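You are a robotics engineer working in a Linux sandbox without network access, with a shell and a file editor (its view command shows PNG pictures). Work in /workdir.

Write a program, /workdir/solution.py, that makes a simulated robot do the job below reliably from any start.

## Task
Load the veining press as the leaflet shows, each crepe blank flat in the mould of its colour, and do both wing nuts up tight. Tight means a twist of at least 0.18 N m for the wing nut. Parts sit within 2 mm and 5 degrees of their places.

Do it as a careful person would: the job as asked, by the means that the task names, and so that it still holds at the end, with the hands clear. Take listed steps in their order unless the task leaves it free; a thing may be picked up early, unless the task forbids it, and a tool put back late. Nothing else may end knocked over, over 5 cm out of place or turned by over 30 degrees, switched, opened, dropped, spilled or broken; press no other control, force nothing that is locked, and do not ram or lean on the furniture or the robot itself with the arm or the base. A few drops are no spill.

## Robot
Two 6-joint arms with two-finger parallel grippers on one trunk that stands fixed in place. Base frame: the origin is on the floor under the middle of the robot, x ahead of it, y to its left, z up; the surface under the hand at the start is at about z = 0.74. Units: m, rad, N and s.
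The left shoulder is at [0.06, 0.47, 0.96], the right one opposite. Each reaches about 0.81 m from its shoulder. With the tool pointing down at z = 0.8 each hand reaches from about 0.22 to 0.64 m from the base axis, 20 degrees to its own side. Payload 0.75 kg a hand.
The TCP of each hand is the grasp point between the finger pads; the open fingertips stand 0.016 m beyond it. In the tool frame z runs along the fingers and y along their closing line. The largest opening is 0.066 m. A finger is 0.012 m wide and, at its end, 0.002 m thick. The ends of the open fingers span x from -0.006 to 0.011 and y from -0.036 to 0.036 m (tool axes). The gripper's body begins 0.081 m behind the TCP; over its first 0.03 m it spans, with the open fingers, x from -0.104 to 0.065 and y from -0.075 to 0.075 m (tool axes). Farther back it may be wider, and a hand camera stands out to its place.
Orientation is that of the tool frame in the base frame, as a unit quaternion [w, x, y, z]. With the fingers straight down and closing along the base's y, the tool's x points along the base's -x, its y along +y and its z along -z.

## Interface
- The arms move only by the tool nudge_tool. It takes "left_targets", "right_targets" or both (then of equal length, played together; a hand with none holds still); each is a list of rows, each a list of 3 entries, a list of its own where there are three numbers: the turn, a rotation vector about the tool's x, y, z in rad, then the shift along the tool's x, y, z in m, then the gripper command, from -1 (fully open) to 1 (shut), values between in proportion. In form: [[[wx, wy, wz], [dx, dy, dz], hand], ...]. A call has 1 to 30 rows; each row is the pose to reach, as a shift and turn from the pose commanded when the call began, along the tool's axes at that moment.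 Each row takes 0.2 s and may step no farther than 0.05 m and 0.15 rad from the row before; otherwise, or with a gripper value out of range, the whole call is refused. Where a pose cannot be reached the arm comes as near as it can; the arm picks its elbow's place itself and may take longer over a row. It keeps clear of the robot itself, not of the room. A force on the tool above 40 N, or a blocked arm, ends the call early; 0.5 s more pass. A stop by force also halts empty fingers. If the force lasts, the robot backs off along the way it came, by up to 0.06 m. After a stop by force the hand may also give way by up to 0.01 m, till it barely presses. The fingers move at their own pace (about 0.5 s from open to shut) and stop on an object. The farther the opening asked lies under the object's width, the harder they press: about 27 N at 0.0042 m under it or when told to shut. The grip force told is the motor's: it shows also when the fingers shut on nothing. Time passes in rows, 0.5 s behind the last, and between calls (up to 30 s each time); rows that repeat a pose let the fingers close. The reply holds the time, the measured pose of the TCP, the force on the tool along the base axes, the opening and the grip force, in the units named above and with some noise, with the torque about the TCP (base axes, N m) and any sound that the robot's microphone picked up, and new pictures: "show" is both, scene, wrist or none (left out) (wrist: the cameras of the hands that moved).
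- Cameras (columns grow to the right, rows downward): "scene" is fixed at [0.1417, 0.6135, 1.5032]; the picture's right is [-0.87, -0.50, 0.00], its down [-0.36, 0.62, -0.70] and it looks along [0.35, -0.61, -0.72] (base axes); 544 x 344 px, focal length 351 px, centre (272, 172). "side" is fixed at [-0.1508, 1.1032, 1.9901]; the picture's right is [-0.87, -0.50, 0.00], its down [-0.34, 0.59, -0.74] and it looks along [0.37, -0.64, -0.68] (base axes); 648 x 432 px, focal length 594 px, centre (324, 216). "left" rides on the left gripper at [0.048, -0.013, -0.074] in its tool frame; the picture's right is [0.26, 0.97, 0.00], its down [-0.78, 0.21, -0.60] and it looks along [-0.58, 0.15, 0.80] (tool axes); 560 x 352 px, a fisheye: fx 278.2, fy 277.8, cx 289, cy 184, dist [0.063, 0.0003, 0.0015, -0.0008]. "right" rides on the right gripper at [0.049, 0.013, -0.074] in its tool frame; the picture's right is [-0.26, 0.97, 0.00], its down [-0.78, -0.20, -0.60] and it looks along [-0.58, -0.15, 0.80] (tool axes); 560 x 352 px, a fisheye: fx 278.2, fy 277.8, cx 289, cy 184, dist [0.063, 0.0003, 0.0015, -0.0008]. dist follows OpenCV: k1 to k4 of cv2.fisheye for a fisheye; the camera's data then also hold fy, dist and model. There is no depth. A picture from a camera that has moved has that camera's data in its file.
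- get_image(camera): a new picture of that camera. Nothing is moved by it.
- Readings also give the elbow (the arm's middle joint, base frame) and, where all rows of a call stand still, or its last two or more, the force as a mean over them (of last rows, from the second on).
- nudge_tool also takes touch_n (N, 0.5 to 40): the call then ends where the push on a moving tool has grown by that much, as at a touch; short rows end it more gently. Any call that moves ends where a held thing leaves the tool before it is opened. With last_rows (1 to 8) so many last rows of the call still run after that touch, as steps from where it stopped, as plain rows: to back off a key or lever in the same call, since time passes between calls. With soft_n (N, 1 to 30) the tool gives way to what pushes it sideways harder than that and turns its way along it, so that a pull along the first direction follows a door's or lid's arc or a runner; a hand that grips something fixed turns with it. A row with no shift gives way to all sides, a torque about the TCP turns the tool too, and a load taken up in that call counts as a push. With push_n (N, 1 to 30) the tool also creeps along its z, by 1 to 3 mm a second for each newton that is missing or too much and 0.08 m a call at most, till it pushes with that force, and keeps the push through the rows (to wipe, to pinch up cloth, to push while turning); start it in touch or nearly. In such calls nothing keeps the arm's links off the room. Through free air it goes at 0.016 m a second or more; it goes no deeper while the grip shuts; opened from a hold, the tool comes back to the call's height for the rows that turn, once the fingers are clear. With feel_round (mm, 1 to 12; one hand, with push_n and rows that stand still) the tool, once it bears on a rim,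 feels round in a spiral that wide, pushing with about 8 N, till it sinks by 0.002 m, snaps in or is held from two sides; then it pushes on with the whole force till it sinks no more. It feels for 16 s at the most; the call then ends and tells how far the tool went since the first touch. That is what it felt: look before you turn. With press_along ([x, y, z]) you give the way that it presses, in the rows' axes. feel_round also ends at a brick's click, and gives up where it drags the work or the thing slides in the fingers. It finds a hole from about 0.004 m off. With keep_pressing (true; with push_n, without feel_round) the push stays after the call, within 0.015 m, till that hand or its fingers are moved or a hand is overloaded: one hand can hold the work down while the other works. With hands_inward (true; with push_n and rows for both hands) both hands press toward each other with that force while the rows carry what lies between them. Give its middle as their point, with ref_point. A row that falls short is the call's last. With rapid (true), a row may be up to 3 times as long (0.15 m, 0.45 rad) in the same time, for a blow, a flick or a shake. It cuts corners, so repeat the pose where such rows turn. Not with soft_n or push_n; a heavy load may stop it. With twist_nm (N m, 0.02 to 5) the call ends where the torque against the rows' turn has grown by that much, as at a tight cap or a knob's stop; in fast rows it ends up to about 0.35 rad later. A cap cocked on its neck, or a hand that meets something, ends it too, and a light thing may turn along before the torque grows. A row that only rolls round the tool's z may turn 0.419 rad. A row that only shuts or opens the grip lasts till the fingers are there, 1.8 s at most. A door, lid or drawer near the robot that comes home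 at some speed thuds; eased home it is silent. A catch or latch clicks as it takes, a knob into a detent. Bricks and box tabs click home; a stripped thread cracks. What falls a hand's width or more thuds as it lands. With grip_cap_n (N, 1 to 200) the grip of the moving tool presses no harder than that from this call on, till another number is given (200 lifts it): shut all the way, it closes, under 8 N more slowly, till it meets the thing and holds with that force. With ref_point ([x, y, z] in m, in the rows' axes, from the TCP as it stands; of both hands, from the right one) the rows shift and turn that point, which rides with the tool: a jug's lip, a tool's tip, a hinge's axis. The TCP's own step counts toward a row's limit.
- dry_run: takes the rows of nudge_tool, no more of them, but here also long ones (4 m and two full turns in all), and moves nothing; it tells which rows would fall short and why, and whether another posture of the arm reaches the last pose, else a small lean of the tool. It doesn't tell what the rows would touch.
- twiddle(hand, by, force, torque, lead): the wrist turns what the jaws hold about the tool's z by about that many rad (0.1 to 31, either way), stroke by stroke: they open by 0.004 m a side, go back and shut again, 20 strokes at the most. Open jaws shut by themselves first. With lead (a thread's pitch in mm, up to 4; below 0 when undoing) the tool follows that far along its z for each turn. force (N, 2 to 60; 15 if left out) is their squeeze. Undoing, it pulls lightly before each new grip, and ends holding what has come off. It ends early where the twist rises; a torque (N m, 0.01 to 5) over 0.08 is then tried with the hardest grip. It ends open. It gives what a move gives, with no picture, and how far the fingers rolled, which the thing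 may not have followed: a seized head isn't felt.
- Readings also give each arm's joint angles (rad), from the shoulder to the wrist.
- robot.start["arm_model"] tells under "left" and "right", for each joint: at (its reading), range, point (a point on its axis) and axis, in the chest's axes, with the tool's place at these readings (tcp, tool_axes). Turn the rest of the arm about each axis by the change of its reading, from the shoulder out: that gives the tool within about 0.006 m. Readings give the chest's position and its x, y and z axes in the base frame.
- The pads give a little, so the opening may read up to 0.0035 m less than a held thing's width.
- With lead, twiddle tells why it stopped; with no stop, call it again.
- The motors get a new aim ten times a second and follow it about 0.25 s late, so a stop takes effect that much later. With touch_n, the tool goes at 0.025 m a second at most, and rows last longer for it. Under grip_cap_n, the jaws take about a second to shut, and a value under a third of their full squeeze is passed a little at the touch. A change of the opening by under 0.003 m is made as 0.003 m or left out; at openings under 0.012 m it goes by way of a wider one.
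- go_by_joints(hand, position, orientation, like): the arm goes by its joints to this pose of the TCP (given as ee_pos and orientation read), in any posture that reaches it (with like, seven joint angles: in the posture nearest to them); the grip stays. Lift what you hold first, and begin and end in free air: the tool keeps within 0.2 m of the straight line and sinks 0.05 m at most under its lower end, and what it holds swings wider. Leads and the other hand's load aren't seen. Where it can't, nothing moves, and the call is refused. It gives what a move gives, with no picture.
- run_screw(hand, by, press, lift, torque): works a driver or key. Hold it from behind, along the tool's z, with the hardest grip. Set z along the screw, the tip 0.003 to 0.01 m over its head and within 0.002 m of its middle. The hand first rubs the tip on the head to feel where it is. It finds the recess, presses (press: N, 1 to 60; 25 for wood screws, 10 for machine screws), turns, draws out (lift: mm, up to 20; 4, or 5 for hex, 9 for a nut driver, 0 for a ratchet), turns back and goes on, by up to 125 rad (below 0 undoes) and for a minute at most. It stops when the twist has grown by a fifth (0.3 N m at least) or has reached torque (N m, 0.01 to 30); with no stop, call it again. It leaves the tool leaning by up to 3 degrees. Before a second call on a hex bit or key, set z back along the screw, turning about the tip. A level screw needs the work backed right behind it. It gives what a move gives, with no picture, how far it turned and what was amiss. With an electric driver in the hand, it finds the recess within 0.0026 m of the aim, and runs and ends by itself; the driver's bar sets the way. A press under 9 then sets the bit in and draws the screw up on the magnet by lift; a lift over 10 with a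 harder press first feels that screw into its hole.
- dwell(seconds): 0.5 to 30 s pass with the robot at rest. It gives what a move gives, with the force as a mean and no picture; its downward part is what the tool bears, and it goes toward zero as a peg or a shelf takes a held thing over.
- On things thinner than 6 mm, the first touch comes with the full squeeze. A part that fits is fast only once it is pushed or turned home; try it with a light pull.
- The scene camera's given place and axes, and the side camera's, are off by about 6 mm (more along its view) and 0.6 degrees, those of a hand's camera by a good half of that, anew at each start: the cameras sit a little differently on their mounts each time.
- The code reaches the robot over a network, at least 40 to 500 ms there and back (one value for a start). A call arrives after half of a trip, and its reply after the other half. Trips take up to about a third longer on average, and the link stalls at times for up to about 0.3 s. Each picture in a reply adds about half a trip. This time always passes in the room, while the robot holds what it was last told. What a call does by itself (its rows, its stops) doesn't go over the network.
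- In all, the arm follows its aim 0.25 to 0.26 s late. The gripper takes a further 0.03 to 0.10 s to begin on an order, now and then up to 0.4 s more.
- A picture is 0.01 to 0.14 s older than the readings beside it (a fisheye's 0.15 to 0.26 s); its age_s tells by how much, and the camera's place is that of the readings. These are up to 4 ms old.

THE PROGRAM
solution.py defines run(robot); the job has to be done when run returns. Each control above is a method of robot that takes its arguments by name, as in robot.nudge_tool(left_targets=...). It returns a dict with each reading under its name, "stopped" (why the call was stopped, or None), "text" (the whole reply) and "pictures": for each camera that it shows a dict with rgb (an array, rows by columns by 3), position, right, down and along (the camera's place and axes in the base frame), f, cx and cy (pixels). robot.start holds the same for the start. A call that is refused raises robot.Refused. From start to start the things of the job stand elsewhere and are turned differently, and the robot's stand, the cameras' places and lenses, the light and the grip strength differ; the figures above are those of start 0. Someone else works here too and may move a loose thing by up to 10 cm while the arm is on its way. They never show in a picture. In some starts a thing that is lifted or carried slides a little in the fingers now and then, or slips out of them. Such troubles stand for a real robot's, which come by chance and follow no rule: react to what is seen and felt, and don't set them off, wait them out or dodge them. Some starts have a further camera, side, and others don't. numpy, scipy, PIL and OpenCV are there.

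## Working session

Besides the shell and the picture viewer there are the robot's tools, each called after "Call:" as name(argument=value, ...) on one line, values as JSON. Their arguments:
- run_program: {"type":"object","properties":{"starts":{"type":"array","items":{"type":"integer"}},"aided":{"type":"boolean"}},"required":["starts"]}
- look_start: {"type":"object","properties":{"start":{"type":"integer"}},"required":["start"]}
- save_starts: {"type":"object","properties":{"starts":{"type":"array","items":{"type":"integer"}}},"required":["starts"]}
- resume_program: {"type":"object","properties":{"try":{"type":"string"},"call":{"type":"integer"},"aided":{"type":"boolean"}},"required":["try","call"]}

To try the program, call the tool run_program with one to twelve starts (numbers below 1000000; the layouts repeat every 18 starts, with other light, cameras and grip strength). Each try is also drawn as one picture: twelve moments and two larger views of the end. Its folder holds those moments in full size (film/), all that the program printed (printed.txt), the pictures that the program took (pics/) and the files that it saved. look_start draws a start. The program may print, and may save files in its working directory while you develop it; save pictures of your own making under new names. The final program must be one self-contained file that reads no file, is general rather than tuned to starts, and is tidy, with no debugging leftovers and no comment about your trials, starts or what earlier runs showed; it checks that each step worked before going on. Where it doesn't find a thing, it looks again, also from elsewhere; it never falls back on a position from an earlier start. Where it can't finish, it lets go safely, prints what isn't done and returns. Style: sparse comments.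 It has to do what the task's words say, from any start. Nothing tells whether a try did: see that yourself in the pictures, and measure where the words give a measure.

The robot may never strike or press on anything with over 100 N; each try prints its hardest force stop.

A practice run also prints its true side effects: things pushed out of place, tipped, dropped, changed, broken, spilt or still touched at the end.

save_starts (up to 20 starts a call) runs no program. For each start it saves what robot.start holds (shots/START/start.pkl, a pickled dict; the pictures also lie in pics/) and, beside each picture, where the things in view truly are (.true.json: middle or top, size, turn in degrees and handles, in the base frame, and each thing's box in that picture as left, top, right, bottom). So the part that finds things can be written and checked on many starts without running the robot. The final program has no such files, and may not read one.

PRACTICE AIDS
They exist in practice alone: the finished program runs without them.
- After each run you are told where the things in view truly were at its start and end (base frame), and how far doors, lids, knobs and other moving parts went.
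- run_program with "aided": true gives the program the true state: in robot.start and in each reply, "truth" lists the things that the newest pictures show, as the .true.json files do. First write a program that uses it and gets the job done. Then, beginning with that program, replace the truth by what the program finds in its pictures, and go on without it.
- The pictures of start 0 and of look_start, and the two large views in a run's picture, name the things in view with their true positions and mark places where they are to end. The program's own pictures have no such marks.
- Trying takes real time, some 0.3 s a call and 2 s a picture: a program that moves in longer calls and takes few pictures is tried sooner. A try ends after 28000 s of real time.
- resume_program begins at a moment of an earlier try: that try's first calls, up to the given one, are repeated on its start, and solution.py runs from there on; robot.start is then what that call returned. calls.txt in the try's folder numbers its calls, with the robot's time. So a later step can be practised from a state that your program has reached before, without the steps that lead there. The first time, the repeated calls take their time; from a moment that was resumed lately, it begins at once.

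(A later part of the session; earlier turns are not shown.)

```bash
cd /workdir && cat src/p3_vision.py
```

```text
# ---------------------------------------------------------------- pictures

# Redness and yellowness beyond the table's, from log ratios of the channels: lowest and highest of each.
COLOURS = {
    "green": ((-1.0, -0.38), (-0.15, 0.7)),
    "pink": ((0.12, 0.6), (-0.75, -0.22)),
    "blue": ((-0.6, -0.2), (-0.8, -0.3)),
    "lime": ((-3.0, -0.7), (0.9, 6.0)),
    "magenta": ((0.8, 5.0), (-2.5, -0.45)),
    "orange": ((0.02, 0.17), (-0.12, 0.45)),
    "pale": ((-0.1, -0.022), (-0.17, 0.07)),
    "steel": ((-0.2, 0.05), (-0.55, -0.17)),
    "brass": ((-0.8, 0.2), (0.36, 6.0)),
    "gleam": ((-0.4, -0.11), (-0.12, 0.6)),
}
SHINY, COMMON = ("steel", "brass"), ("steel", "orange", "pale")


def sample(image, pixels):
    shape, row = pixels.shape[:-1], pixels.reshape(-1, 2).astype(np.float32)
    grid = np.pad(row, ((0, -len(row) % 512), (0, 0))).reshape(-1, 512, 2)
    values = cv2.remap(image, grid[..., 0], grid[..., 1], cv2.INTER_LINEAR, borderMode=cv2.BORDER_CONSTANT)
    return values.reshape((-1,) + image.shape[2:])[:len(row)].reshape(shape + image.shape[2:])


def camera_of(picture):
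    u, _, v = np.linalg.svd(np.array([picture["right"], picture["down"], picture["along"]], float).T)
    return frame(picture["position"], u @ v)


class View:
    """A picture from a hand camera. Its place follows the arm's calibration."""

    def __init__(self, picture, arm):
        self.arm, self.q = arm, arm.q.copy()
        self.focal = np.array([picture["f"], picture.get("fy", picture["f"])])
        self.centre = np.array([picture["cx"], picture["cy"]], float)
        self.bend = np.array(picture["dist"], float)
        rgb = np.asarray(picture["rgb"], np.float32)
        logs = np.log(cv2.GaussianBlur(rgb, (0, 0), 1.0) + 4)
        tones = np.dstack([logs[..., 0] - logs[..., 1], logs[..., 1] - logs[..., 2], logs.max(2)])
        if arm.table_tones is None:
            wood = (tones[..., 2] > 4.2) & (tones[..., 0] > 0.04) & (tones[..., 1] > 0.15)
            arm.table_tones = np.median(tones[wood], 0)
        self.tones = tones - arm.table_tones
        self.tones[..., 0] -= 0.3 * self.tones[..., 1]
        self.clear, self.glaring = self.not_fingers(), rgb[..., :2].min(2) > 235
        red_green, green_blue, brightness = arm.table_tones
        white = np.exp(brightness - np.cumsum([0, red_green - 0.17, green_blue - 0.32]))
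        self.image = cv2.GaussianBlur(rgb, (0, 0), 0.7) / white.astype(np.float32)
        self.tints = 2 * (self.image - self.image.mean(2, keepdims=True))

    def not_fingers(self):
        dark = (self.tones[..., 2] < -0.85).astype(np.uint8)
        _, labels = cv2.connectedComponents(dark)
        thick = cv2.erode((self.tones[..., 2] < -1.2).astype(np.uint8), np.ones((19, 19), np.uint8)) > 0
        fingers = np.isin(labels, np.unique(labels[thick])) & (dark > 0)
        clear = cv2.erode(1 - fingers.astype(np.float32), np.ones((7, 7), np.uint8))
        clear[:3], clear[-3:], clear[:, :3], clear[:, -3:] = 0, 0, 0, 0
        return clear

    def hand(self, errors=None):
        return self.arm.placed(self.q, errors)

    def place(self, errors=None):
        errors = self.arm.errors if errors is None else errors
        return self.hand(errors) @ self.arm.seat @ twist(errors[CAMERA])

    def pixels(self, local, errors=None):
        """Where points, given in the camera's frame, lie in the picture."""
        lens = (self.arm.errors if errors is None else errors)[LENS]
        radius = np.maximum(np.hypot(local[..., 0], local[..., 1]), 1e-9)
        angle = np.minimum(np.arctan2(radius, local[..., 2]), 1.5)
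        bent = angle * np.polyval(np.r_[self.bend[::-1], 1], angle ** 2)
        return self.centre + lens[:2] + self.focal * (1 + lens[2]) * local[..., :2] * (bent / radius)[..., None]

    def project(self, points):
        return self.pixels(apply(inverse(self.place()), points))

    def sight(self, pixel):
        """The direction in which a pixel looks."""
        lens = self.arm.errors[LENS]
        flat_offset = (pixel - self.centre - lens[:2]) / (self.focal * (1 + lens[2])) + 1e-9
        angle = bent = np.linalg.norm(flat_offset)
        for _ in range(6):
            angle = bent / np.polyval(np.r_[self.bend[::-1], 1], angle ** 2)
        return self.place()[:3, :3] @ np.r_[np.sin(angle) * flat_offset / bent, np.cos(angle)]

    def sees(self, points):
        return sample(self.clear, self.project(points)) > 0.99

    def paint(self, points, clear):
        """Marks the part of the picture that some points span as in sight or as hidden."""
        hull = cv2.convexHull(np.round(self.project(points)).astype(np.int32))
        cv2.fillConvexPoly(self.clear, hull, clear)
        cv2.polylines(self.clear, [hull], True, clear, 9)

    def likeness(self, colour):
        """From 0 to 1 for each pixel."""
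        result = np.clip((self.tones[..., 2] + 1.3) / 0.3, 0, 1)
        for channel, (low, high) in enumerate(COLOURS[colour]):
            value, blur = self.tones[..., channel], 0.1 * min(high - low, 1.5)
            result = result * np.clip(np.minimum(value - low, high - value) / (2 * blur) + 0.5, 0, 1)
        return result.astype(np.float32)

    def edges_near(self, edges, pose, reach, image):
        """Finds the picture's edge across each edge point: pixels, normals, and which were seen and found."""
        relative = inverse(self.place()) @ pose
        at = self.pixels(apply(relative, edges[:, :3]))
        along = unit(self.pixels(apply(relative, edges[:, :3] + 1e-4 * edges[:, 3:])) - at + 1e-9)
        across = along[:, ::-1] * [1, -1]
        steps = np.arange(-reach - 1, reach + 1.01, 0.5)
        profile = sum(sample(image, (at + k * along)[:, None] + steps[:, None] * across[:, None]) for k in (-1, 0, 1))
        slope = np.linalg.norm(profile[:, 2:] - profile[:, :-2], axis=2) / 3
        steps, rows = steps[1:-1], np.arange(len(at))
        peak = np.pad((slope[:, 1:-1] >= slope[:, :-2]) & (slope[:, 1:-1] >= slope[:, 2:]), ((0, 0), (1, 1)))
        best = np.argmax((peak * slope * np.exp(-0.5 * (steps / reach) ** 2))[:, 1:-1], 1) + 1
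        before, top, after = (slope[rows, best + k] for k in (-1, 0, 1))
        offset = steps[best] + 0.25 * np.clip((before - after) / np.minimum(before - 2 * top + after, -1e-6), -2, 2)
        found = at + offset[:, None] * across
        seen = (sample(self.clear, at) > 0.99) & (sample(self.clear, found) > 0.99)
        return found, across, seen, seen & peak[rows, best] & (top > 0.02)


# ---------------------------------------------------------------- shapes

STUD_SPACING, STUD_RADIUS, STUD_TIP, STUD_HEIGHT = 0.132, 0.0039, 0.0031, 0.096
BASE, PLATE, POCKET = 0.022, 0.014, 0.004
STUDS = np.array([[STUD_SPACING / 2, 0, 0], [-STUD_SPACING / 2, 0, 0]])


def rim(corners, z, step=0.003):
    """Points and tangents along a closed outline."""
    parts = []
    for start, end in zip(corners, np.roll(corners, -1, 0)):
        count = max(int(np.linalg.norm(end - start) / step), 1)
        points = start + (end - start) * ((np.arange(count) + 0.5) / count)[:, None]
        parts.append(np.c_[points, np.full(count, z), np.tile(unit(end - start), (count, 1)), np.zeros(count)])
    return np.vstack(parts)


def rectangle(length, width):
    return np.array([[1, 1], [-1, 1], [-1, -1], [1, -1]]) * [length / 2, width / 2]


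def circle(radius, x=0.0, count=24):
    angles = np.arange(count) * 2 * np.pi / count
    return np.c_[x + radius * np.cos(angles), radius * np.sin(angles)]


def leaf(length, width):
    """A blank's outline. It lies a little behind the middle of the wire."""
    x = np.linspace(-1, 1, 15)[:-1]
    half = np.c_[x * length / 2, (x ** 2 - 1) * width / 2]
    return np.vstack([half, -half]) - [0.0009, 0]


class Shape:
    """A flat-topped thing. Its frame lies in the middle of its underside, with x along it."""

    def __init__(self, name, colour, outline, height, marks=(), period=np.pi):
        self.name, self.colour, self.outline, self.height, self.period = name, colour, outline, height, period
        self.length, self.width = np.ptp(outline, axis=0)
        self.rims = np.vstack([rim(corners, height) for corners in (outline, *marks)])
        grid = np.mgrid[-1:1:25j, -1:1:9j].reshape(2, -1).T * [self.length / 2, self.width / 2] * 0.85
        inside = [cv2.pointPolygonTest((1e3 * outline).astype(np.float32), tuple(1.1e3 * p), False) > 0 for p in grid]
        self.face = np.c_[grid[inside], np.full(sum(inside), height)]
        self.hull = np.vstack([rim(outline, z, 0.01)[:, :3] for z in (0, height)])
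        self.lumps, self.holes = [self.hull], np.array([np.r_[mark.mean(0), 0] for mark in marks])
        self.middle, self.probes = height / 2 * Z, rim(outline, height / 2, self.length / 16)[:, :3]

    def edges(self, eye):
        return self.rims

    def contour(self, eye):
        """Points on the silhouette as seen from a point."""
        edges = rim(self.outline, 0, self.length / 16)
        far = (np.cross(edges[:, 3:], Z) * (edges[:, :3] - eye)).sum(1) > 0
        return edges[:, :3] + np.outer(far == (eye[2] > 0), self.height * Z)


class Studs:
    """The steel parts of the press's studs over a stack, and the washers on them if there are any."""
    name, colour, period = "studs", "steel", np.pi

    def __init__(self, stack, feet=STUDS, washers=False):
        self.feet, self.stack, self.washers = feet, stack, washers
        self.heights = np.arange(max(stack + 0.005, 0.066), STUD_HEIGHT - 0.003, 0.0007)[:, None]

    def edges(self, eye):
        parts = []
        for stud in self.feet:
            sight = (eye - stud) * [1, 1, 0]
            angle = np.arccos(min(STUD_RADIUS / np.linalg.norm(sight), 1))
            for side in (1, -1):
                foot = stud + STUD_RADIUS * turn(side * angle * Z) @ unit(sight)
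                parts.append(np.c_[foot + self.heights * Z, np.tile(Z, (len(self.heights), 1))])
            top = rim(circle(STUD_TIP, stud[0], 32), STUD_HEIGHT)
            parts.append(top[unit(top[:, :2] - stud[:2]) @ unit(sight[:2]) < (0.6 if self.washers else -0.4)])
            if self.washers:
                parts.append(rim(circle(0.012, stud[0], 32), self.stack + 0.003))
        return np.vstack(parts)


HOLES = [circle(0.0045, x) for x in STUDS[:, 0]]
LEAF_MOULD = Shape("leaf mould", "green", rectangle(0.16, 0.05), PLATE, HOLES)
PETAL_MOULD = Shape("petal mould", "pink", rectangle(0.16, 0.05), PLATE, HOLES)
COVER_MOULD = Shape("cover mould", "blue", rectangle(0.16, 0.05), PLATE, HOLES)
PRESSURE_PLATE = Shape("pressure plate", "orange", rectangle(0.176, 0.052), PLATE, HOLES)
MOULDS = [PETAL_MOULD, LEAF_MOULD, COVER_MOULD]
LEAF_BLANK = Shape("leaf blank", "lime", leaf(0.084, 0.03), 0.0018)
PETAL_BLANK = Shape("petal blank", "magenta", leaf(0.084, 0.03), 0.0018)
WASHERS = [Shape("washer", "steel", circle(0.012, count=40), 0.003, [circle(0.0044)], period=0) for _ in STUDS]
BOARD = Shape("blank board", "pale", rectangle(0.21, 0.27), 0.018)
PRESS = Shape("press base", "orange", rectangle(0.198, 0.088), BASE - 0.0013)

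# Stands and pegs on the blank board: x, y, length, width, top.
BOARD_FITTINGS = ([(x, y, size, size, 0.031) for x in (0.06, -0.06) for y, size in ((-0.1, 0.018), (-0.035, 0.007))]
                  + [(0, y, 0.062, 0.013, 0.026) for y in (0.035, 0.1)])
STANDS = np.array([[0, 0.1, 0.026], [0, 0.035, 0.026], [-0.06, -0.1, 0.026], [0.06, -0.1, 0.026]])
PEGS = np.array([[0.06, -0.035, 0.021], [-0.06, -0.035, 0.021]])
RACK_PARTS = [(0, 0, 0.2, 0.31, 0.018), (0.03, 0, 0.008, 0.3, 0.026), (-0.03, 0, 0.008, 0.3, 0.026)]


# ---------------------------------------------------------------- finding and measuring

def least_squares(misses, start, spread, scale, rounds=3, prior=None):
    """Robust Gauss-Newton; spread tells how far each unknown may be from its prior."""
    x = np.array(start, float)
    prior = x.copy() if prior is None else prior
    for _ in range(rounds):
        miss = misses(x)
        slopes = np.stack([(misses(x + 1e-3 * step) - miss) / 1e-3 for step in np.diag(spread)], 1)
        weights = 1 / (scale ** 2 + miss ** 2) / 4
        normal = slopes.T @ (slopes * weights[:, None]) + np.eye(len(x))
        x -= spread * np.linalg.solve(normal, slopes.T @ (weights * miss) + (x - prior) / spread)
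    return x


class Sighting:
    """The edges of one shape as found in one view."""

    def __init__(self, shape, pose, view, reach):
        self.shape, self.view = shape, view
        edges = shape.edges(apply(inverse(pose), view.place()[:3, 3]))
        image = view.tints if isinstance(shape, Studs) and not shape.washers else view.image
        found, across, seen, good = view.edges_near(edges, pose, reach, image)
        self.points, self.found, self.across = edges[good, :3], found[good], across[good]
        self.seen, self.total = seen.sum(), len(edges)

    def misses(self, relative, errors=None):
        return ((self.view.pixels(apply(relative, self.points), errors) - self.found) * self.across).sum(1)


LEVEL = np.array([0.02, 0.02, 1e-5, 1e-5, 1e-5, 0.2])
NEARLY_LEVEL = np.array([0.02, 0.02, 0.002, 0.015, 0.015, 0.2])
FREE = np.array([0.02, 0.02, 0.02, 0.1, 0.1, 0.2])
TUMBLED = np.repeat([0.005, 0.2], 3)
IN_HAND = np.array([0.01, 0.005, 0.005, 0.05, 0.1, 0.05])


def fit(shape, pose, views, spread=LEVEL, reaches=(10, 6, 3, 2, 1.5), axes=np.eye(3)):
    """Moves the pose till the shape's edges lie on those in the views. The spread is along the axes.

    Returns it with the share of the edges in sight that match, and the share in sight.
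    """
    x = np.zeros(6)
    eyes = [inverse(view.place()) for view in views]
    for reach in reaches:
        sightings = [Sighting(shape, nudged(pose, x, axes), view, reach) for view in views]

        def misses(change):
            now = nudged(pose, change, axes)
            return np.concatenate([s.misses(eye @ now) for s, eye in zip(sightings, eyes)])

        x = least_squares(misses, x, spread, 0.15 * reach, 2, np.zeros(6))
    seen = sum(s.seen for s in sightings)
    return nudged(pose, x, axes), (abs(misses(x)) < 0.8).sum() / max(seen, 10), seen / sum(s.total for s in sightings)


def like(pose, other, shape):
    """The same pose of a symmetric thing, turned to be nearest to another."""
    angle = yaw_of(inverse(pose) @ other)
    return pose @ flat(0, 0, 0, angle - wrap(angle, shape.period) if shape.period else angle)


def coloured(shape, pose, view):
    """How much of the shape's top has its colour, as far as it is in sight."""
    points = apply(pose, shape.face)
    seen = view.sees(points)
    return sample(view.likeness(shape.colour), view.project(points))[seen].sum() / max(seen.sum(), 10)


def held_pose(shape, view, seat):
    """Where a held thing is, also if it has slid or tipped between the pads; None if it isn't seen there."""
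    best, middle, axes = (0, None), np.array([0, 0, FINGERTIP - 0.005]), view.hand()[:3, :3]
    if shape.colour in SHINY:
        gap = view.arm.opening / 2 - 0.003
        view.paint(apply(view.hand(), list(itertools.product((-0.025, 0.025), (-gap, gap), (0.005, 0.03)))), 1)
        tipping = 0.01 if shape in NUTS else 1
        spread = IN_HAND * [1, 1, 0.01, tipping, tipping, 1]
        pose, matched, _ = fit(shape, view.hand() @ seat, [view], spread, (10, 6, 3, 2, 1.5), axes)
        best = matched + 0.15, pose
    spins = (0, 0.3, -0.3, 0.6, -0.6) if shape in NUTS else (0,)
    slides = itertools.product((0, 0.003, -0.003, 0.007, -0.006), (0, 0.004, -0.004), (0, 1, -1, 2, -2, 4, -4), spins)
    for down, along, tip, spin in sorted(slides, key=lambda s: abs(np.array(s)) @ [1, 1, 0.002, 0.01])[:140]:
        if best[0] > (0.78 if shape in NUTS else 0.87):
            break
        guess = shifted(turned(seat, np.array([0, tip * 0.004 / shape.length, spin]), middle), (along, 0, down))
        pose, matched, seen = fit(shape, view.hand() @ guess, [view], IN_HAND, (6, 3, 2, 1.5), axes)
        if matched > best[0] and seen > 0.25 and (shape.colour in SHINY or coloured(shape, pose, view) > 0.5):
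            best = matched, pose
    return best[1] if best[0] > 0.6 else None


def candidates(shape, view, near, radius, count=3):
    """Level poses within a radius of a point where the view shows a patch of the shape's size and colour."""
    cell = shape.length / 60 + 0.0004
    rim_width = max(0.008, 3 * cell)
    half = int((np.hypot(shape.length, shape.width) / 2 + rim_width) / cell) + 1
    steps = np.arange(-int(radius / cell) - half, int(radius / cell) + half + 1) * cell
    grid = np.dstack([*np.meshgrid(near[0] + steps, near[1] + steps), np.full((len(steps),) * 2, near[2])])
    pixels = view.project(grid + shape.height / 2 * Z)
    votes = (2 * sample(view.likeness(shape.colour), pixels) - 1) * (sample(view.clear, pixels) > 0.99)
    scores, yaws = [], np.arange(0, shape.period + 1e-6, np.pi / 40)
    for yaw in yaws:
        inside = np.zeros((2 * half + 1,) * 2, np.uint8)
        corners = shape.outline @ turn(yaw * Z)[:2, :2].T / cell + half
        cv2.fillPoly(inside, [np.round(16 * corners).astype(np.int32)], 1, shift=4)
        around = (cv2.distanceTransform(1 - inside, cv2.DIST_L2, 3) <= rim_width / cell) - inside
        kernel = (inside / inside.sum() - 0.6 * around / around.sum()).astype(np.float32)
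        scores.append(cv2.filter2D(votes.astype(np.float32), -1, kernel, borderType=cv2.BORDER_CONSTANT))
    best, which = np.max(scores, 0), np.argmax(scores, 0)
    best[(np.linalg.norm(grid - near, axis=2) > radius) | (best < cv2.dilate(best, np.ones((9, 9), np.uint8)))] = -1
    poses = []
    for _ in range(count):
        spot = np.unravel_index(np.argmax(best), best.shape)
        if best[spot] < 0.5:
            break
        poses.append(flat(*grid[spot], yaws[which[spot]]))
        best[np.linalg.norm(grid - grid[spot], axis=2) < 0.6 * shape.width] = -1
    return poses


def detect(shape, view, near, radius, spread=NEARLY_LEVEL):
    """Poses of the shape in one view, the most certain first."""
    results = []
    for guess in candidates(shape, view, near, radius):
        away = unit((guess[:3, 3] - view.place()[:3, 3]) * [1, 1, 0])
        best = (0.5, None)
        for shift in (0 * away, away, -away, guess[:3, 0], -guess[:3, 0], guess[:3, 1], -guess[:3, 1]):
            start = shifted(guess, 0.5 * max(shape.height, 0.004) * shift)
            pose, matched, seen = fit(shape, start, [view], spread, (8, 5, 3, 2, 1.5))
            if matched > best[0] and seen > 0.4 and coloured(shape, pose, view) > 0.5:
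                best = matched, pose
            if best[0] > 0.85:
                break
        if best[1] is not None:
            results.append((-best[0] - coloured(shape, best[1], view), best[1]))
    return cheapest_first(results)


def pose_in(shape, views, rough, spread=FREE):
    """The pose that several views show about at a rough one; None if there is none."""
    def better(best, guess):
        pose, matched, seen = fit(shape, guess, views, spread, (6, 3, 2, 1.5))
        good = matched > best[0] and seen > 0.4 and max(coloured(shape, pose, view) for view in views) > 0.5
        return (matched, pose) if good else best

    guesses = [like(pose, rough, shape) for view in views
               for pose in detect(shape, view, rough[:3, 3], 0.03, spread)[:2]]
    matched, pose = functools.reduce(better, [rough] + guesses, (0.5, None))
    if shape.length > 0.1 and matched < 0.85:
        slid = [(rough if pose is None else pose) @ frame(step * 0.005 * X) for step in (1, -1, 2, -2, 3, -3)]
        matched, pose = functools.reduce(better, slid, (matched, pose))
    return pose


def pose_near(shape, view, rough):
    """The pose of a thing that has at most slid a little from a measured one; None if it isn't there."""
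    spread = np.array([0.003, 0.003, 0.001 if shape.length > 0.1 else 1e-5, 0.003, 0.003, 0.03])
    pose, matched, _ = fit(shape, rough, [view], spread, (8, 5, 3, 2, 1.5))
    return pose if matched > 0.45 and (shape.colour in SHINY or coloured(shape, pose, view) > 0.5) else None


def bundle(arm, groups, scale):
    """Fits the arm's errors to groups [pose, sightings] of level things at rest."""
    size = len(ERROR_SPREAD)

    def level(k, x):
        dx, dy, dyaw = x[size + 3 * k:size + 3 * k + 3]
        return groups[k][0] @ flat(dx, dy, 0, dyaw)

    def misses(x):
        eyes = {view: inverse(view.place(x[:size])) for view in {s.view for _, group in groups for s in group}}
        return np.concatenate([s.misses(eyes[s.view] @ level(k, x), x[:size])
                               for k, (_, group) in enumerate(groups) for s in group])

    spread = np.r_[ERROR_SPREAD, [0.05, 0.05, 0.3] * len(groups)]
    start = np.r_[arm.errors, np.zeros(3 * len(groups))]
    x = least_squares(misses, start, spread, scale, 3, start * (spread < 1e-5))
    for k, pose in enumerate([level(k, x) for k in range(len(groups))]):
        groups[k][0] = pose
    arm.errors = x[:size]


def calibrate(arm, views, things):
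    """Calibrates from views of things, given as (shape, rough pose). Returns their poses; None if they disagree."""
    groups = []
    for shape, pose in things:
        found = [(view, detect(shape, view, pose[:3, 3], 0.07, NEARLY_LEVEL if arm.groups else FREE)) for view in views]
        group = [Sighting(shape, like(poses[0], pose, shape), view, 1.5) for view, poses in found if poses]
        groups.append([pose, group])
    if len({s.view for _, group in groups for s in group}) < 0.5 * len(views):
        return None
    before = arm.errors, [pose for pose, _ in arm.groups]
    for scale in (20, 4, 1):
        bundle(arm, arm.groups + groups, scale)
    for reach in (4, 2):
        for (shape, _), group in zip(things, groups):
            parts = [shape, Studs(BASE)] if shape is PRESS else [shape]
            group[1] = [Sighting(part, group[0], view, reach) for part in parts for view in views]
        bundle(arm, arm.groups + groups, 0.15 * reach)
    misses = np.concatenate([s.misses(inverse(s.view.place()) @ pose) for pose, group in groups for s in group])
    if (abs(misses) < 0.8).sum() < 0.6 * sum(s.seen for _, group in groups for s in group):
        arm.errors = before[0]
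        for group, pose in zip(arm.groups, before[1]):
            group[0] = pose
        return None
    arm.groups += groups
    for view in views:
        del view.tones, view.image, view.tints
    return [pose for pose, _ in groups]
```

```bash
cd /workdir && cat src/p4_nut.py src/p5_bench.py
```

```text
# ---------------------------------------------------------------- wing nuts

HUB_RADIUS, HUB_HEIGHT, BORE_RADIUS, WING_THICKNESS = 0.008, 0.012, 0.004, 0.003
WING = np.array([[7, 3.2], [14.3, 6.3], [19.4, 14.7], [18.4, 21], [12.4, 21], [7, 11.3]]) * 1e-3


class Prism:
    """A convex outline drawn out from one height to another, placed by a pose."""

    def __init__(self, outline, low, high, pose):
        sides = unit(np.roll(outline, -1, 0) - outline)
        normals = np.r_[np.c_[sides[:, 1], -sides[:, 0], 0 * sides[:, 0]], [-Z, Z]]
        count = len(outline)
        self.limits = np.r_[(normals[:count, :2] * outline).sum(1), -low, high]
        edges, faces = [], []
        for k in range(count):
            last = (k - 1) % count
            for start, end, pair in ((np.r_[outline[last], low], np.r_[outline[k], low], (last, count)),
                                     (np.r_[outline[last], high], np.r_[outline[k], high], (last, count + 1)),
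                                     (np.r_[outline[k], low], np.r_[outline[k], high], (last, k))):
                steps = max(int(np.linalg.norm(end - start) / 0.001), 1)
                for part in (np.arange(steps) + 0.5) / steps:
                    edges.append(np.r_[apply(pose, start + part * (end - start)), pose[:3, :3] @ unit(end - start)])
                    faces.append(pair)
        self.edges, self.faces = np.array(edges), np.array(faces)
        self.normals = normals @ pose[:3, :3].T
        self.limits += self.normals @ pose[:3, 3]

    def silhouette(self, eye):
        facing = self.normals @ eye > self.limits
        return self.edges[facing[self.faces[:, 0]] != facing[self.faces[:, 1]]]

    def crossed(self, eye, points):
        """How far along the lines of sight they enter the prism, as a share of the way to the points; inf if not."""
        rates = (points - eye) @ self.normals.T + 1e-12
        shares = (self.limits + 0.0002 - self.normals @ eye) / rates
        enter, leave = np.where(rates < 0, shares, -np.inf).max(1), np.where(rates > 0, shares, np.inf).min(1)
        return np.where(enter < leave, enter, np.inf)


class Nut:
    """A wing nut. Its frame lies in the middle of its seat, with x along the wings."""
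    name, colour, period = "wing nut", "brass", np.pi
    length, width, height = 0.039, 2 * HUB_RADIUS, 0.021
    holes, middle = np.zeros((1, 3)), np.array([0, 0, 0.009])

    def __init__(self):
        wings = [flat(0, 0, 0, yaw) @ frame(axes=turn(np.pi / 2 * X)) for yaw in (0, np.pi)]
        self.parts = [Prism(circle(HUB_RADIUS, count=32), 0, HUB_HEIGHT, np.eye(4))]
        self.parts += [Prism(WING, -WING_THICKNESS / 2, WING_THICKNESS / 2, pose) for pose in wings]
        self.lumps = [part.edges[:, :3] for part in self.parts]
        self.hull = np.vstack([lump[::4] for lump in self.lumps])
        inner = [apply(pose, np.c_[WING.mean(0) + share * (WING - WING.mean(0)), np.zeros(6)])
                 for pose in wings for share in (0.4, 0.8)]
        rings = [np.c_[circle(0.0068, count=8), np.full(8, z)] for z in (0.001, HUB_HEIGHT - 0.001)]
        self.probes = np.vstack(inner + rings)

    def contour(self, eye):
        """Points that lie within the silhouette."""
        return self.hull

    def edges(self, eye):
        """The outline as seen from a point, and the rims of the hub's face."""
        found = []
        for part in self.parts:
            edges = part.silhouette(eye)
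            free = np.all([np.isinf(other.crossed(eye, edges[:, :3])) for other in self.parts if other is not part], 0)
            found.append(edges[free])
        if abs(unit(eye - self.middle)[2]) > 0.4:
            bore, outer = (rim(circle(r, count=32), HUB_HEIGHT * (eye[2] > 0)) for r in (BORE_RADIUS, HUB_RADIUS))
            rims = np.vstack([bore, outer[outer[:, :2] @ eye[:2] > 0]])
            found.append(rims[np.all([wing.crossed(eye, rims[:, :3]) > 1 for wing in self.parts[1:]], 0)])
        return np.vstack(found)


NUTS = [Nut() for _ in STUDS]
NUT = NUTS[0]


# ---------------------------------------------------------------- silhouettes

@functools.lru_cache(4)
def colouring(colour, view):
    """For each pixel, how likely it shows a thing of this colour. Brass also gleams."""
    gleam = view.likeness("gleam") * (view.tones[..., 2] > 0.05) if colour == "brass" else 0
    return np.maximum(view.likeness(colour), gleam)


def off_colour(shape, view):
    """For each pixel, how far it is from any that may show a shape's colour; for a flat one, from its outline."""
    colour = colouring(shape.colour, view)
    possible = (colour > 0.3) | (view.clear < 0.5) | view.glaring
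    outside = cv2.distanceTransform((~possible).astype(np.uint8), cv2.DIST_L2, 3)
    if shape in NUTS:
        return outside
    inside = cv2.morphologyEx((colour > 0.5).astype(np.uint8), cv2.MORPH_CLOSE, np.ones((7, 7), np.uint8))
    return outside - cv2.distanceTransform(inside, cv2.DIST_L2, 3)


def brassy(tones):
    return -0.31 < np.median(tones[:, 0]) < 0.02 and np.percentile(tones[:, 1], 80) > 0.55


def patches(shape, views, height):
    """Points about at a height where the views agree on a patch of a shape's colour and size, the surest first."""
    rays, slack = [], 0.38 * shape.length
    for view in views:
        mask = ((colouring(shape.colour, view) > 0.6) & (view.clear > 0.5)).astype(np.uint8)
        mask = cv2.morphologyEx(mask, cv2.MORPH_OPEN, np.ones((3, 3), np.uint8))
        mask = cv2.morphologyEx(mask, cv2.MORPH_CLOSE, np.ones((7, 7), np.uint8))
        _, labels, stats, centres = cv2.connectedComponentsWithStats(mask)
        depth = cv2.distanceTransform(mask, cv2.DIST_L2, 3)
        for k in range(1, len(centres)):
            eye, sight = view.place()[:3, 3], view.sight(centres[k])
            scale, patch = (height - eye[2]) / min(sight[2], -0.3) / view.focal[0], labels == k
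            span, core, area = max(stats[k, 2:4]) * scale, depth[patch].max() * scale, stats[k, 4] * scale ** 2
            sized = span < 1.54 * shape.length and area > 1e-4
            if sight[2] < -0.3 and sized and (shape not in NUTS or core > 0.0035 and brassy(view.tones[patch])):
                rays.append((eye, sight))
    spots = []
    while rays:
        eyes, sights = np.array(rays).transpose(1, 0, 2)
        points = eyes + sights * ((height - eyes[:, 2]) / sights[:, 2])[:, None]
        gaps = np.linalg.norm(np.cross(points[:, None] - eyes, sights), axis=2)
        best = np.argmax(np.maximum(slack - gaps, 0).sum(1))
        near = gaps[best] < slack
        across = np.eye(3) - sights[near, :, None] * sights[near, None]
        pull = np.einsum("kij,kj->i", across, eyes[near]) + 0.05 * points[best]
        spot = np.linalg.solve(across.sum(0) + 0.05 * np.eye(3), pull)
        if near.sum() > max(0.5 * sum(view.sees(spot) for view in views), min(len(views) - 1, 1)) and spot[0] < 0.75:
            spots.append(spot)
        rays = [ray for ray, gap in zip(rays, gaps[best]) if gap > 1.5 * slack]
    return spots


def patches_near(shape, views, point, radius):
    gaps = [(np.linalg.norm(spot - point), spot) for spot in patches(shape, views, point[2])]
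    return cheapest_first((gap, spot) for gap, spot in gaps if gap < radius)


def overlap(shape, pose, view):
    """How well a shape's silhouette and its colour agree in a view."""
    coloured_part = (colouring(shape.colour, view) > 0.5) * view.clear
    drawn = np.zeros(coloured_part.shape, np.uint8)
    for lump in shape.lumps:
        corners = np.round(16 * view.project(apply(pose, lump))).astype(np.int32)
        cv2.fillConvexPoly(drawn, cv2.convexHull(corners), 1, shift=4)
    inner = cv2.erode(drawn, np.ones((3, 3), np.uint8)) * view.clear
    around = cv2.dilate(drawn, np.ones((21, 21), np.uint8)) - drawn
    agreed = (inner * np.maximum(coloured_part, view.glaring)).sum()
    return agreed / max(inner.sum() + (around * coloured_part).sum(), 100)


def merit_of(shape, pose, views):
    """From 0 to 1, how well a pose agrees with the edges and the colours in some views."""
    if pose is None or not views:
        return 0
    _, matched, seen = fit(shape, pose, views, np.full(6, 1e-6), (1.5,))
    return (matched + np.mean([overlap(shape, pose, view) for view in views])) / 2 * (seen > 0.4)


def best_pose(shape, views, guesses, freedom, count):
    """Fits those of some poses that lie best on the shape's colour. Returns the best fit's merit and pose."""
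    maps, eyes = [off_colour(shape, view) for view in views], [inverse(view.place()) for view in views]

    def strays(points):
        return np.concatenate([sample(m, v.pixels(apply(e, p))) for m, v, e, p in zip(maps, views, eyes, points)], -1)

    best, probes = (0, None), np.array([apply(guess, shape.probes) for guess in guesses])
    misfit = (np.minimum(abs(strays([probes] * len(views))), 10) ** 2).mean(1)
    for start in [guesses[k] for k in np.argsort(misfit)[:count]]:
        spread, axes = freedom(start)
        contours = [shape.contour(inverse(eye @ start)[:3, 3]) for eye in eyes]
        change = np.zeros(6)
        for scale in (2,) if shape in NUTS else (12, 5, 2):
            change = least_squares(lambda x: strays([apply(nudged(start, x, axes), points) for points in contours]),
                                   change, spread, scale, 6)
        for guess in (start, nudged(start, change, axes)):
            pose, matched, seen = fit(shape, guess, views, spread, (5, 3, 2, 1.5, 1.5), axes)
            merit = (matched + np.mean([overlap(shape, pose, view) for view in views])) / 2
            if merit > best[0] and seen > 0.5:
                best = merit, pose
    return best


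def leaning_pose(shape, views, spot):
    """The merit and the pose of a flat thing that several views show about at a point, however it is tipped."""
    tips = itertools.product(np.arange(24) * np.pi / 24, np.arange(-0.6, 0.7, 0.2), np.arange(-1.4, 1.5, 0.2))
    guesses = [frame(spot, turn(yaw * Z) @ turn(pitch * Y) @ turn(roll * X)) @ frame(-shape.middle)
               for yaw, pitch, roll in tips]
    return best_pose(shape, views, guesses, lambda _: (FREE * [1, 1, 1, 3, 3, 1.5], np.eye(3)), 30)


def upright_nut(views, rough):
    """The pose of an upright nut within 2 cm of a rough one, and about as high; None if there is none."""
    steps = np.linspace(-0.02, 0.02, 15)
    guesses = [rough @ flat(x, y, 0, yaw) for x, y, yaw in itertools.product(steps, steps, np.arange(16) * np.pi / 16)]
    spread = np.array([0.005, 0.005, 0.005, 1e-5, 1e-5, 0.2])
    merit, pose = best_pose(NUT, views, guesses, lambda _: (spread, np.eye(3)), 10)
    return pose if merit > 0.55 else None


def nut_near(view, rough):
    """The pose of a nut that has at most slid a little from a rough one; None if there is none."""
    spread, axes = nut_freedom(rough)
    shifts = [(0, 0), *circle(0.002, count=6), *circle(0.0045, count=12)]
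    fits = [fit(NUT, shifted(rough, (x, y, 0)), [view], spread * [1, 1, 0.01, 1, 1, 1], (6, 4, 3, 2, 1.5), axes)
            for x, y in shifts]
    pose, matched, _ = max(fits, key=lambda result: result[1])
    return pose if matched > 0.45 and overlap(NUT, pose, view) > 0.3 else None


def nut_freedom(pose):
    """How a nut at rest may be off a pose: the spread and its axes."""
    lying = abs(pose[2, 2]) < 0.05
    axes = turn(np.arctan2(pose[1, 2], pose[0, 2]) * Z)
    return np.array([0.005, 0.005, 0.0003, 0.1 if lying else 1e-4, 1e-4, 0.2]), axes


RESTING = [np.eye(3), turn(2.13 * X)] + [turn(np.pi / 2 * X) @ turn(roll * Z) for roll in (-0.32, 0, 0.32)]


def nut_pose(views, spot, floors):
    """The pose of the nut that several views show about at a point, over one of some floors; None if there is none."""
    sight = sum(unit(view.place()[:3, 3] - spot) for view in views)

    def at(height, axes):
        return frame(spot + sight * (height - spot[2]) / sight[2] - axes @ NUT.middle, axes)

    resting = [at(floor - ((NUT.hull - NUT.middle) @ axes[2]).min(), turn(yaw * Z) @ axes)
               for floor in floors for axes in RESTING for yaw in np.arange(32) * np.pi / 16]
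    merit, pose = best_pose(NUT, views, resting, nut_freedom, 14)
    if merit < 0.82:
        tumbled = [at(spot[2], axes) for axes in Rotation.random(1500, random_state=0).as_matrix()]
        other_merit, other = best_pose(NUT, views, tumbled, lambda _: (TUMBLED, np.eye(3)), 14)
        if other_merit - 0.05 > merit:
            merit, pose = other_merit - 0.05, other
    return pose if merit > 0.62 else None


# ---------------------------------------------------------------- getting about

def hand_points(opening):
    """Points on the outside of the hand, in the tool frame."""
    points = [(x, side * (opening / 2 + y), FINGERTIP - back)
              for back in np.r_[0:0.03:0.005, 0.03:0.1:0.012] for side in (1, -1)
              for x in np.linspace(-0.006 - 0.1 * back, 0.006 + 0.2 * back, 3) for y in (0, 0.002 + 0.41 * back)]
    body = np.mgrid[-0.104:0.065:13j, -0.075:0.075:11j, -0.081:-0.081:1j].reshape(3, -1).T
    sides = [rim(rectangle(0.169, 0.15) - [0.0195, 0], z, 0.025)[:, :3] for z in (-0.11, -0.14)]
    camera = [(0.048 + 0.78 * up, y, -0.074 + 0.6 * up)
              for up in (-0.016, 0, 0.016) for y in np.linspace(-0.03, 0.03, 7)]
    return np.vstack([points, body, camera, *sides])


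def bearing(arm, point):
    return np.arctan2(*(point - arm.shoulder)[1::-1])


def block(pose, length, width, height):
    return inverse(pose), np.array([length / 2, width / 2, height])


def block_of(shape, pose):
    level = flat(*pose[:3, 3], yaw_of(pose))
    points = apply(inverse(level) @ pose, shape.hull)
    low, high = points.min(0), points.max(0)
    return block(level @ frame((low + high) * [0.5, 0.5, 0]), *(high - low)[:2], high[2])


# The robot's own stand and shoulders, and the room's sides.
FIXTURES = ([block(flat(0, 0, TABLE, 0), 0.37, 2.0, 0.105)]
            + [block(flat(0.06, y, TABLE, 0), 0.2, 0.2, 0.3) for y in (0.47, -0.47)]
            + [block(flat(0.5, y, TABLE, 0), 1.0, 0.2, 1.0) for y in (0.78, -0.735)])
TABLE_EDGE = 0.16
CLUTTER = [block(flat(0.6, y, TABLE, 0), 0.36, 0.3, 0.075) for y in (0.62, -0.62)]
RACK_SIDE, BOARD_SIDE, MIDDLE = np.array([[0.53, 0.3, TABLE + 0.026], [0.58, -0.28, TABLE], [0.55, 0.0, TABLE]])
SURVEY_SPOTS = np.array([[0.55, 0.3], [0.58, 0.05], [0.35, 0.0], [0.33, 0.3], [0.55, 0.48]])
LEAFLET_FOOT, LEAFLET_NORMAL = np.array([0.74, 0, TABLE]), unit(np.array([-0.81, 0, 0.58]))


def distances(points, blocks):
    """For each point, how far it is from the nearest block; less than zero inside one."""
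    frames, sizes = map(np.array, zip(*blocks))
    local = points @ frames[:, :3, :3].transpose(0, 2, 1) + frames[:, None, :3, 3]
    local[..., :2] = abs(local[..., :2])
    beyond = local - sizes[:, None]
    return (np.linalg.norm(np.maximum(beyond, 0), axis=2) + np.minimum(beyond.max(2), 0)).min(0)


def clearance(points, blocks):
    """The least distance from some blocks, the leaflet and the table."""
    return np.min([points[:, 2] - TABLE, (points - LEAFLET_FOOT) @ LEAFLET_NORMAL, distances(points, blocks)])


class Bench:
    """The two arms and what is known about the things on the table."""

    def __init__(self, robot):
        self.arms = self.left, self.right = Arm(robot, "left"), Arm(robot, "right")
        self.parked = set()
        self.press = self.board = self.rack = None
        self.loose = {}
        self.stack, self.top, self.bare, self.washered = BASE, None, [0, 1], []
        self.random = np.random.default_rng(0)

    def blocks(self, without=None):
        blocks = list(FIXTURES)
        if self.press is not None and without is not PRESS:
            blocks += [block(self.press, 0.2, 0.09, BASE), block(self.press, 0.176, 0.052, self.stack)]
            for k, stud in enumerate(STUDS):
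                size = (0.012, 0.012, STUD_HEIGHT) if k in self.bare else (0.04, 0.04, 0.109)
                blocks.append(block(self.press @ frame(stud), *size))
        if self.board is not None and without is not BOARD:
            blocks.append(block(self.board, BOARD.length, BOARD.width, BOARD.height))
            blocks += [block(self.board @ frame((x, y, 0)), *size) for x, y, *size in BOARD_FITTINGS]
        if self.rack is not None:
            blocks += [block(self.rack @ frame((x, y, 0)), *size) for x, y, *size in RACK_PARTS]
        return blocks + [block_of(shape, pose) for shape, pose in self.loose.items() if shape is not without]

    def floors(self, point):
        """The heights of the surfaces about under a point."""
        under = [(into, size) for into, size in self.blocks() if np.all(abs(apply(into, point)[:2]) < size[:2] + 0.015)]
        return {TABLE} | {round(size[2] - into[2, 3], 4) for into, size in under if size[:2].min() > 0.022}

    def outside(self, arm):
        points = hand_points(max(arm.opening, arm.width))
        return points if arm.held is None else np.vstack([points, apply(arm.held[1], arm.held[0].hull)])

    def other(self, arm):
        return self.left if arm is self.right else self.right

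    def take_turn(self, arm):
        """Gets the other arm out of the way."""
        if self.other(arm) not in self.parked:
            self.park(self.other(arm))
        self.parked.discard(arm)

    def park(self, arm):
        self.move(arm, frame((0.33, 0.41 * arm.sign, 1.0), pointing(0)))
        self.parked.add(arm)

    def travel(self, arm, pose):
        self.take_turn(arm)
        self.move(arm, pose)

    def move(self, arm, pose):
        """Goes to a pose, no higher over things than needed."""
        points, blocks, start = self.outside(arm), self.blocks(), arm.target
        margin = min(0.02, *(clearance(apply(end, points), blocks) - 0.002 for end in (start, pose)))
        for height in min(start[2, 3], pose[2, 3]) + np.arange(0, 0.26, 0.02):
            first, second = (self.raised(arm, end, height) for end in (start, pose))
            across = list(np.linspace(arm.joints(first), arm.joints(second), 25))
            if all(clearance(apply(arm.placed(q), points), blocks) > margin for q in across):
                break
        if not arm.run_through(arm.between(start, first) + across + arm.between(second, pose)):
            arm.resync()
            raise Trouble(f"the {arm.side} arm was stopped on its way")

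    @staticmethod
    def raised(arm, pose, height):
        pose = shifted(pose, max(height - pose[2, 3], 0) * Z)
        wrist = pose[:3, 3] - HAND * pose[:3, 2] - apply(arm.mount(arm.errors), arm.shoulder)
        spare = np.sqrt(max(STRETCH ** 2 - wrist[2] ** 2, 0)) / np.hypot(*wrist[:2])
        return shifted(pose, min(spare - 1, 0) * wrist * [1, 1, 0])

    # ------------------------------------------------------------ looking

    def viewpoints(self, arm, points, ranges, lean=0.3, count=60):
        """Random poses from which the hand camera has the points in sight, the best first."""
        if arm.view is None:
            self.snap(arm)
        middle, blocks, outside = points.mean(0), CLUTTER + self.blocks(), self.outside(arm)
        camera, found = arm.seat @ twist(arm.errors[CAMERA]), []
        for _ in range(40 * count):
            yaw, pitch, slope, ahead, aside = self.random.uniform(-1, 1, 5)
            axes = pointing(bearing(arm, middle) + 2.2 * yaw, lean * pitch, lean * slope)
            wide = 0.25 if arm.held is None else 0.9
            sight = unit(np.array([-0.35 - 0.35 * ahead, wide * aside + 0.08 * arm.sign, 1]))
            pose = frame(middle - axes @ (camera[:3, 3] + self.random.uniform(*ranges) * sight), axes)
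            if not arm.reaches(pose, 0.04) or arm.held is not None and (pose @ arm.held[1])[0, 3] < TABLE_EDGE + 0.12:
                continue
            share = np.mean(sample(arm.view.clear, arm.view.pixels(apply(inverse(pose @ camera), points))) > 0.99)
            hand = apply(pose, outside)
            if share > 0.6 and hand[:, 2].min() > TABLE + 0.055 and clearance(hand, blocks) > 0.02:
                lines = points[::len(points) // 12 + 1] + np.arange(0.008, 0.05, 0.008)[:, None, None] * -(axes @ sight)
                hidden = distances(lines.reshape(-1, 3), blocks[:len(blocks) - len(self.loose)]) < 0
                found.append((share - hidden.reshape(len(lines), -1).any(0).mean(), pose))
                if len(found) == count:
                    break
        return sorted(found, key=lambda item: -item[0])

    def peer(self, arm, pose):
        self.travel(arm, pose)
        return self.snap(arm)

    @staticmethod
    def snap(arm, closely=False):
        """Takes a picture, and from it how a held thing sits in the fingers."""
        view = arm.look()
        if arm.held is not None:
            shape, seat = arm.held
            pose = held_pose(shape, view, seat) if arm.opening > arm.pinched - 0.004 else None
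            if pose is not None:
                arm.held = shape, inverse(view.hand()) @ pose
            elif closely or arm.opening < arm.pinched - 0.004:
                raise Trouble(f"the {shape.name} is not in the fingers as it was")
            for part in shape.lumps:
                view.paint(apply(view.hand() @ arm.held[1], part), 0)
        return view

    def views_of(self, arm, points, ranges, count=2):
        """Pictures of some points from different sides, with little travel."""
        middle, views = points.mean(0), []
        for lean, farther in ((0.3, 0), (0.6, 0), (0.9, 0), (0.6, 0.04), (0.9, 0.1)):
            options = self.viewpoints(arm, points, (ranges[0], ranges[1] + farther), lean)
            if len(options) > 15:
                break
        if not options:
            raise NotFound(f"the {arm.side} camera can't get a view")
        for _ in range(count):
            def merit(option):
                share, pose = option
                sight = unit((pose @ arm.seat)[:3, 3] - middle)
                apart_by = min([np.linalg.norm(sight - unit(v.place()[:3, 3] - middle)) for v in views] + [0.7])
                return 2 * share + 1.5 * apart_by + 0.5 * sight[2] - 0.1 * abs(arm.joints(pose) - arm.goal).max()
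            views.append(self.peer(arm, max(options, key=merit)[1]))
        return views

    def close_views(self, arm, shape, pose, count=2):
        size = max(shape.length, shape.width)
        return self.views_of(arm, apply(pose, shape.rims[::5, :3]), (0.12 + 0.3 * size, 0.15 + 0.6 * size), count)

    def nut_views(self, arm, middle):
        return self.views_of(arm, middle + np.c_[circle(0.02, count=11), np.full(11, -0.004)], (0.12, 0.17), 3)

    def measure(self, arm, shape, pose, spread=FREE):
        """The pose of a thing, from near by; None if it isn't about there."""
        with contextlib.suppress(NotFound):
            if shape in NUTS:
                return self.measure_nut(arm, apply(pose, NUT.middle))
            views = self.close_views(arm, shape, pose)
            found = pose_in(shape, views, pose, spread)
            if spread is FREE and merit_of(shape, found, views) < 0.8:
                return self.measure_leaning(arm, shape, pose, views, found)
            return found
        return None

    def measure_nut(self, arm, middle):
        views = self.nut_views(arm, middle)
        spots = patches_near(NUT, views, middle, 0.035) + [middle]
        poses = (nut_pose(views, spot, self.floors(spot)) for spot in spots)
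        return next((pose for pose in poses if pose is not None), None)

    def measure_leaning(self, arm, shape, rough, views, found):
        """Looks again at a flat thing that does not seem to lie flat. Returns the pose found, or a better one."""
        middle, radius = apply(rough, shape.middle), 0.05 + 0.3 * shape.length
        spots = [spot for view in views for spot in patches_near(shape, [view], middle, radius)]
        if not spots:
            return found
        views = views + self.close_views(arm, shape, shifted(rough, spots[0] - middle), 3)
        views = [view for view in views if patches_near(shape, [view], middle, radius)]
        best = max(merit_of(shape, found, views) + 0.02, 0.65), found
        for spot in patches_near(shape, views, middle, radius)[:2] if len(views) > 1 else []:
            merit, pose = leaning_pose(shape, views, spot)
            if merit > best[0]:
                best = merit, like(pose, rough, shape)
        return best[1]

    def survey(self, arm, near):
        """Yields pictures of a place, then of all the table that the arm can see."""
        for x, y in 2 * [near[:2]] + 2 * list(SURVEY_SPOTS * [1, arm.sign]):
            patch = np.c_[circle(0.1, count=12) + [x, y], np.full(12, BOARD_TOP)]
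            with contextlib.suppress(NotFound):
                yield from self.views_of(arm, patch, (0.27, 0.36), 1)

    def sightings(self, shape, view, height, spread):
        """Yields rough poses of what may be a thing in a picture from farther off."""
        heights = [height]
        if spread is FREE:
            heights = [TABLE + 0.009] + [z for z in (height, TABLE + self.stack) if z > TABLE + 0.021]
        x, y, _ = apply(view.place(), (0, -0.05, 0.27))
        for z in heights:
            poses = [] if shape in NUTS else detect(shape, view, np.array([x, y, z]), 0.25, spread)
            if spread is FREE and shape.colour not in COMMON and not poses:
                poses = [frame(spot - shape.middle) for spot in patches(shape, [view], z + shape.middle[2])]
            yield from (pose for pose in poses if z != TABLE + self.stack or apart(pose, self.press)[0] < 0.13)

    def mistaken(self, shape, pose, reach=0.015):
        """Whether a pose is off the work area, or that of the thing's twin."""
        others = [p for s, p in self.loose.items() if s.name == shape.name and s is not shape]
        if shape in WASHERS + NUTS:
            taken = self.washered if shape in WASHERS else {0, 1} - set(self.bare)
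            others += [self.press @ frame(STUDS[k] + self.stack * Z) for k in taken]
        x, y, _ = pose[:3, 3]
        return not (TABLE_EDGE < x < 0.74 and abs(y) < 0.6) or any(apart(pose, other)[0] < reach for other in others)

    def find(self, arm, shape, last, spread=FREE):
        """Looks for a thing about its last pose, then farther and farther away, and measures it."""
        tried = []
        for view in self.survey(arm, last[:3, 3]):
            for guess in self.sightings(shape, view, last[2, 3], spread):
                if not self.mistaken(shape, guess, 0.025) and sum(apart(guess, other)[0] < 0.02 for other in tried) < 2:
                    tried.append(guess)
                    pose = self.measure(arm, shape, like(guess, last, shape), spread)
                    if pose is not None and not self.mistaken(shape, pose):
                        return pose
        raise NotFound(f"the {shape.name} was not found")

    def locate(self, arm, shape):
        """Measures a loose thing. If it isn't where it was, this arm looks for it, then the other one."""
        last = self.loose.get(shape, frame(RACK_SIDE if arm is self.left else BOARD_SIDE))
        for seeker in (arm, self.other(arm)):
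            with contextlib.suppress(NotFound):
                pose = self.measure(seeker, shape, last) if shape in self.loose else None
                if pose is None or self.mistaken(shape, pose):
                    pose = self.find(seeker, shape, last)
                self.loose[shape] = pose
                return pose
        raise NotFound(f"the {shape.name} was not found")

    def calibrate(self, arm, shapes, near, count=11):
        """Views things that lie level at a known height from many postures. Returns their poses."""
        for view in self.survey(arm, near):
            things = [(shape, flat(*poses[0][:2, 3], near[2], yaw_of(poses[0]))) for shape in shapes
                      for poses in [detect(shape, view, near, 0.25, FREE)] if poses]
            if len(things) < len(shapes):
                continue
            points = np.vstack([apply(pose, shape.rims[::7, :3]) for shape, pose in things])
            size = np.linalg.norm(points - points.mean(0), axis=1).max()
            options = [pose for _, pose in self.viewpoints(arm, points, (0.08 + size, 0.19 + size), 0.5, 120)[:80]]
            if len(options) < count:
                continue
            joints = np.array([arm.joints(pose) for pose in options]) * [1, 1, 1, 1, 1, 0.5]
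            chosen = [0]
            while len(chosen) < count:
                chosen.append(np.argmax(np.linalg.norm(joints[:, None] - joints[chosen], axis=2).min(1)))
            views = [self.peer(arm, options[k]) for k in sorted(chosen, key=lambda k: joints[k, 5])]
            poses = calibrate(arm, views, things)
            if poses is not None:
                return poses
        raise Trouble(f"the {arm.side} camera could not be calibrated")
```

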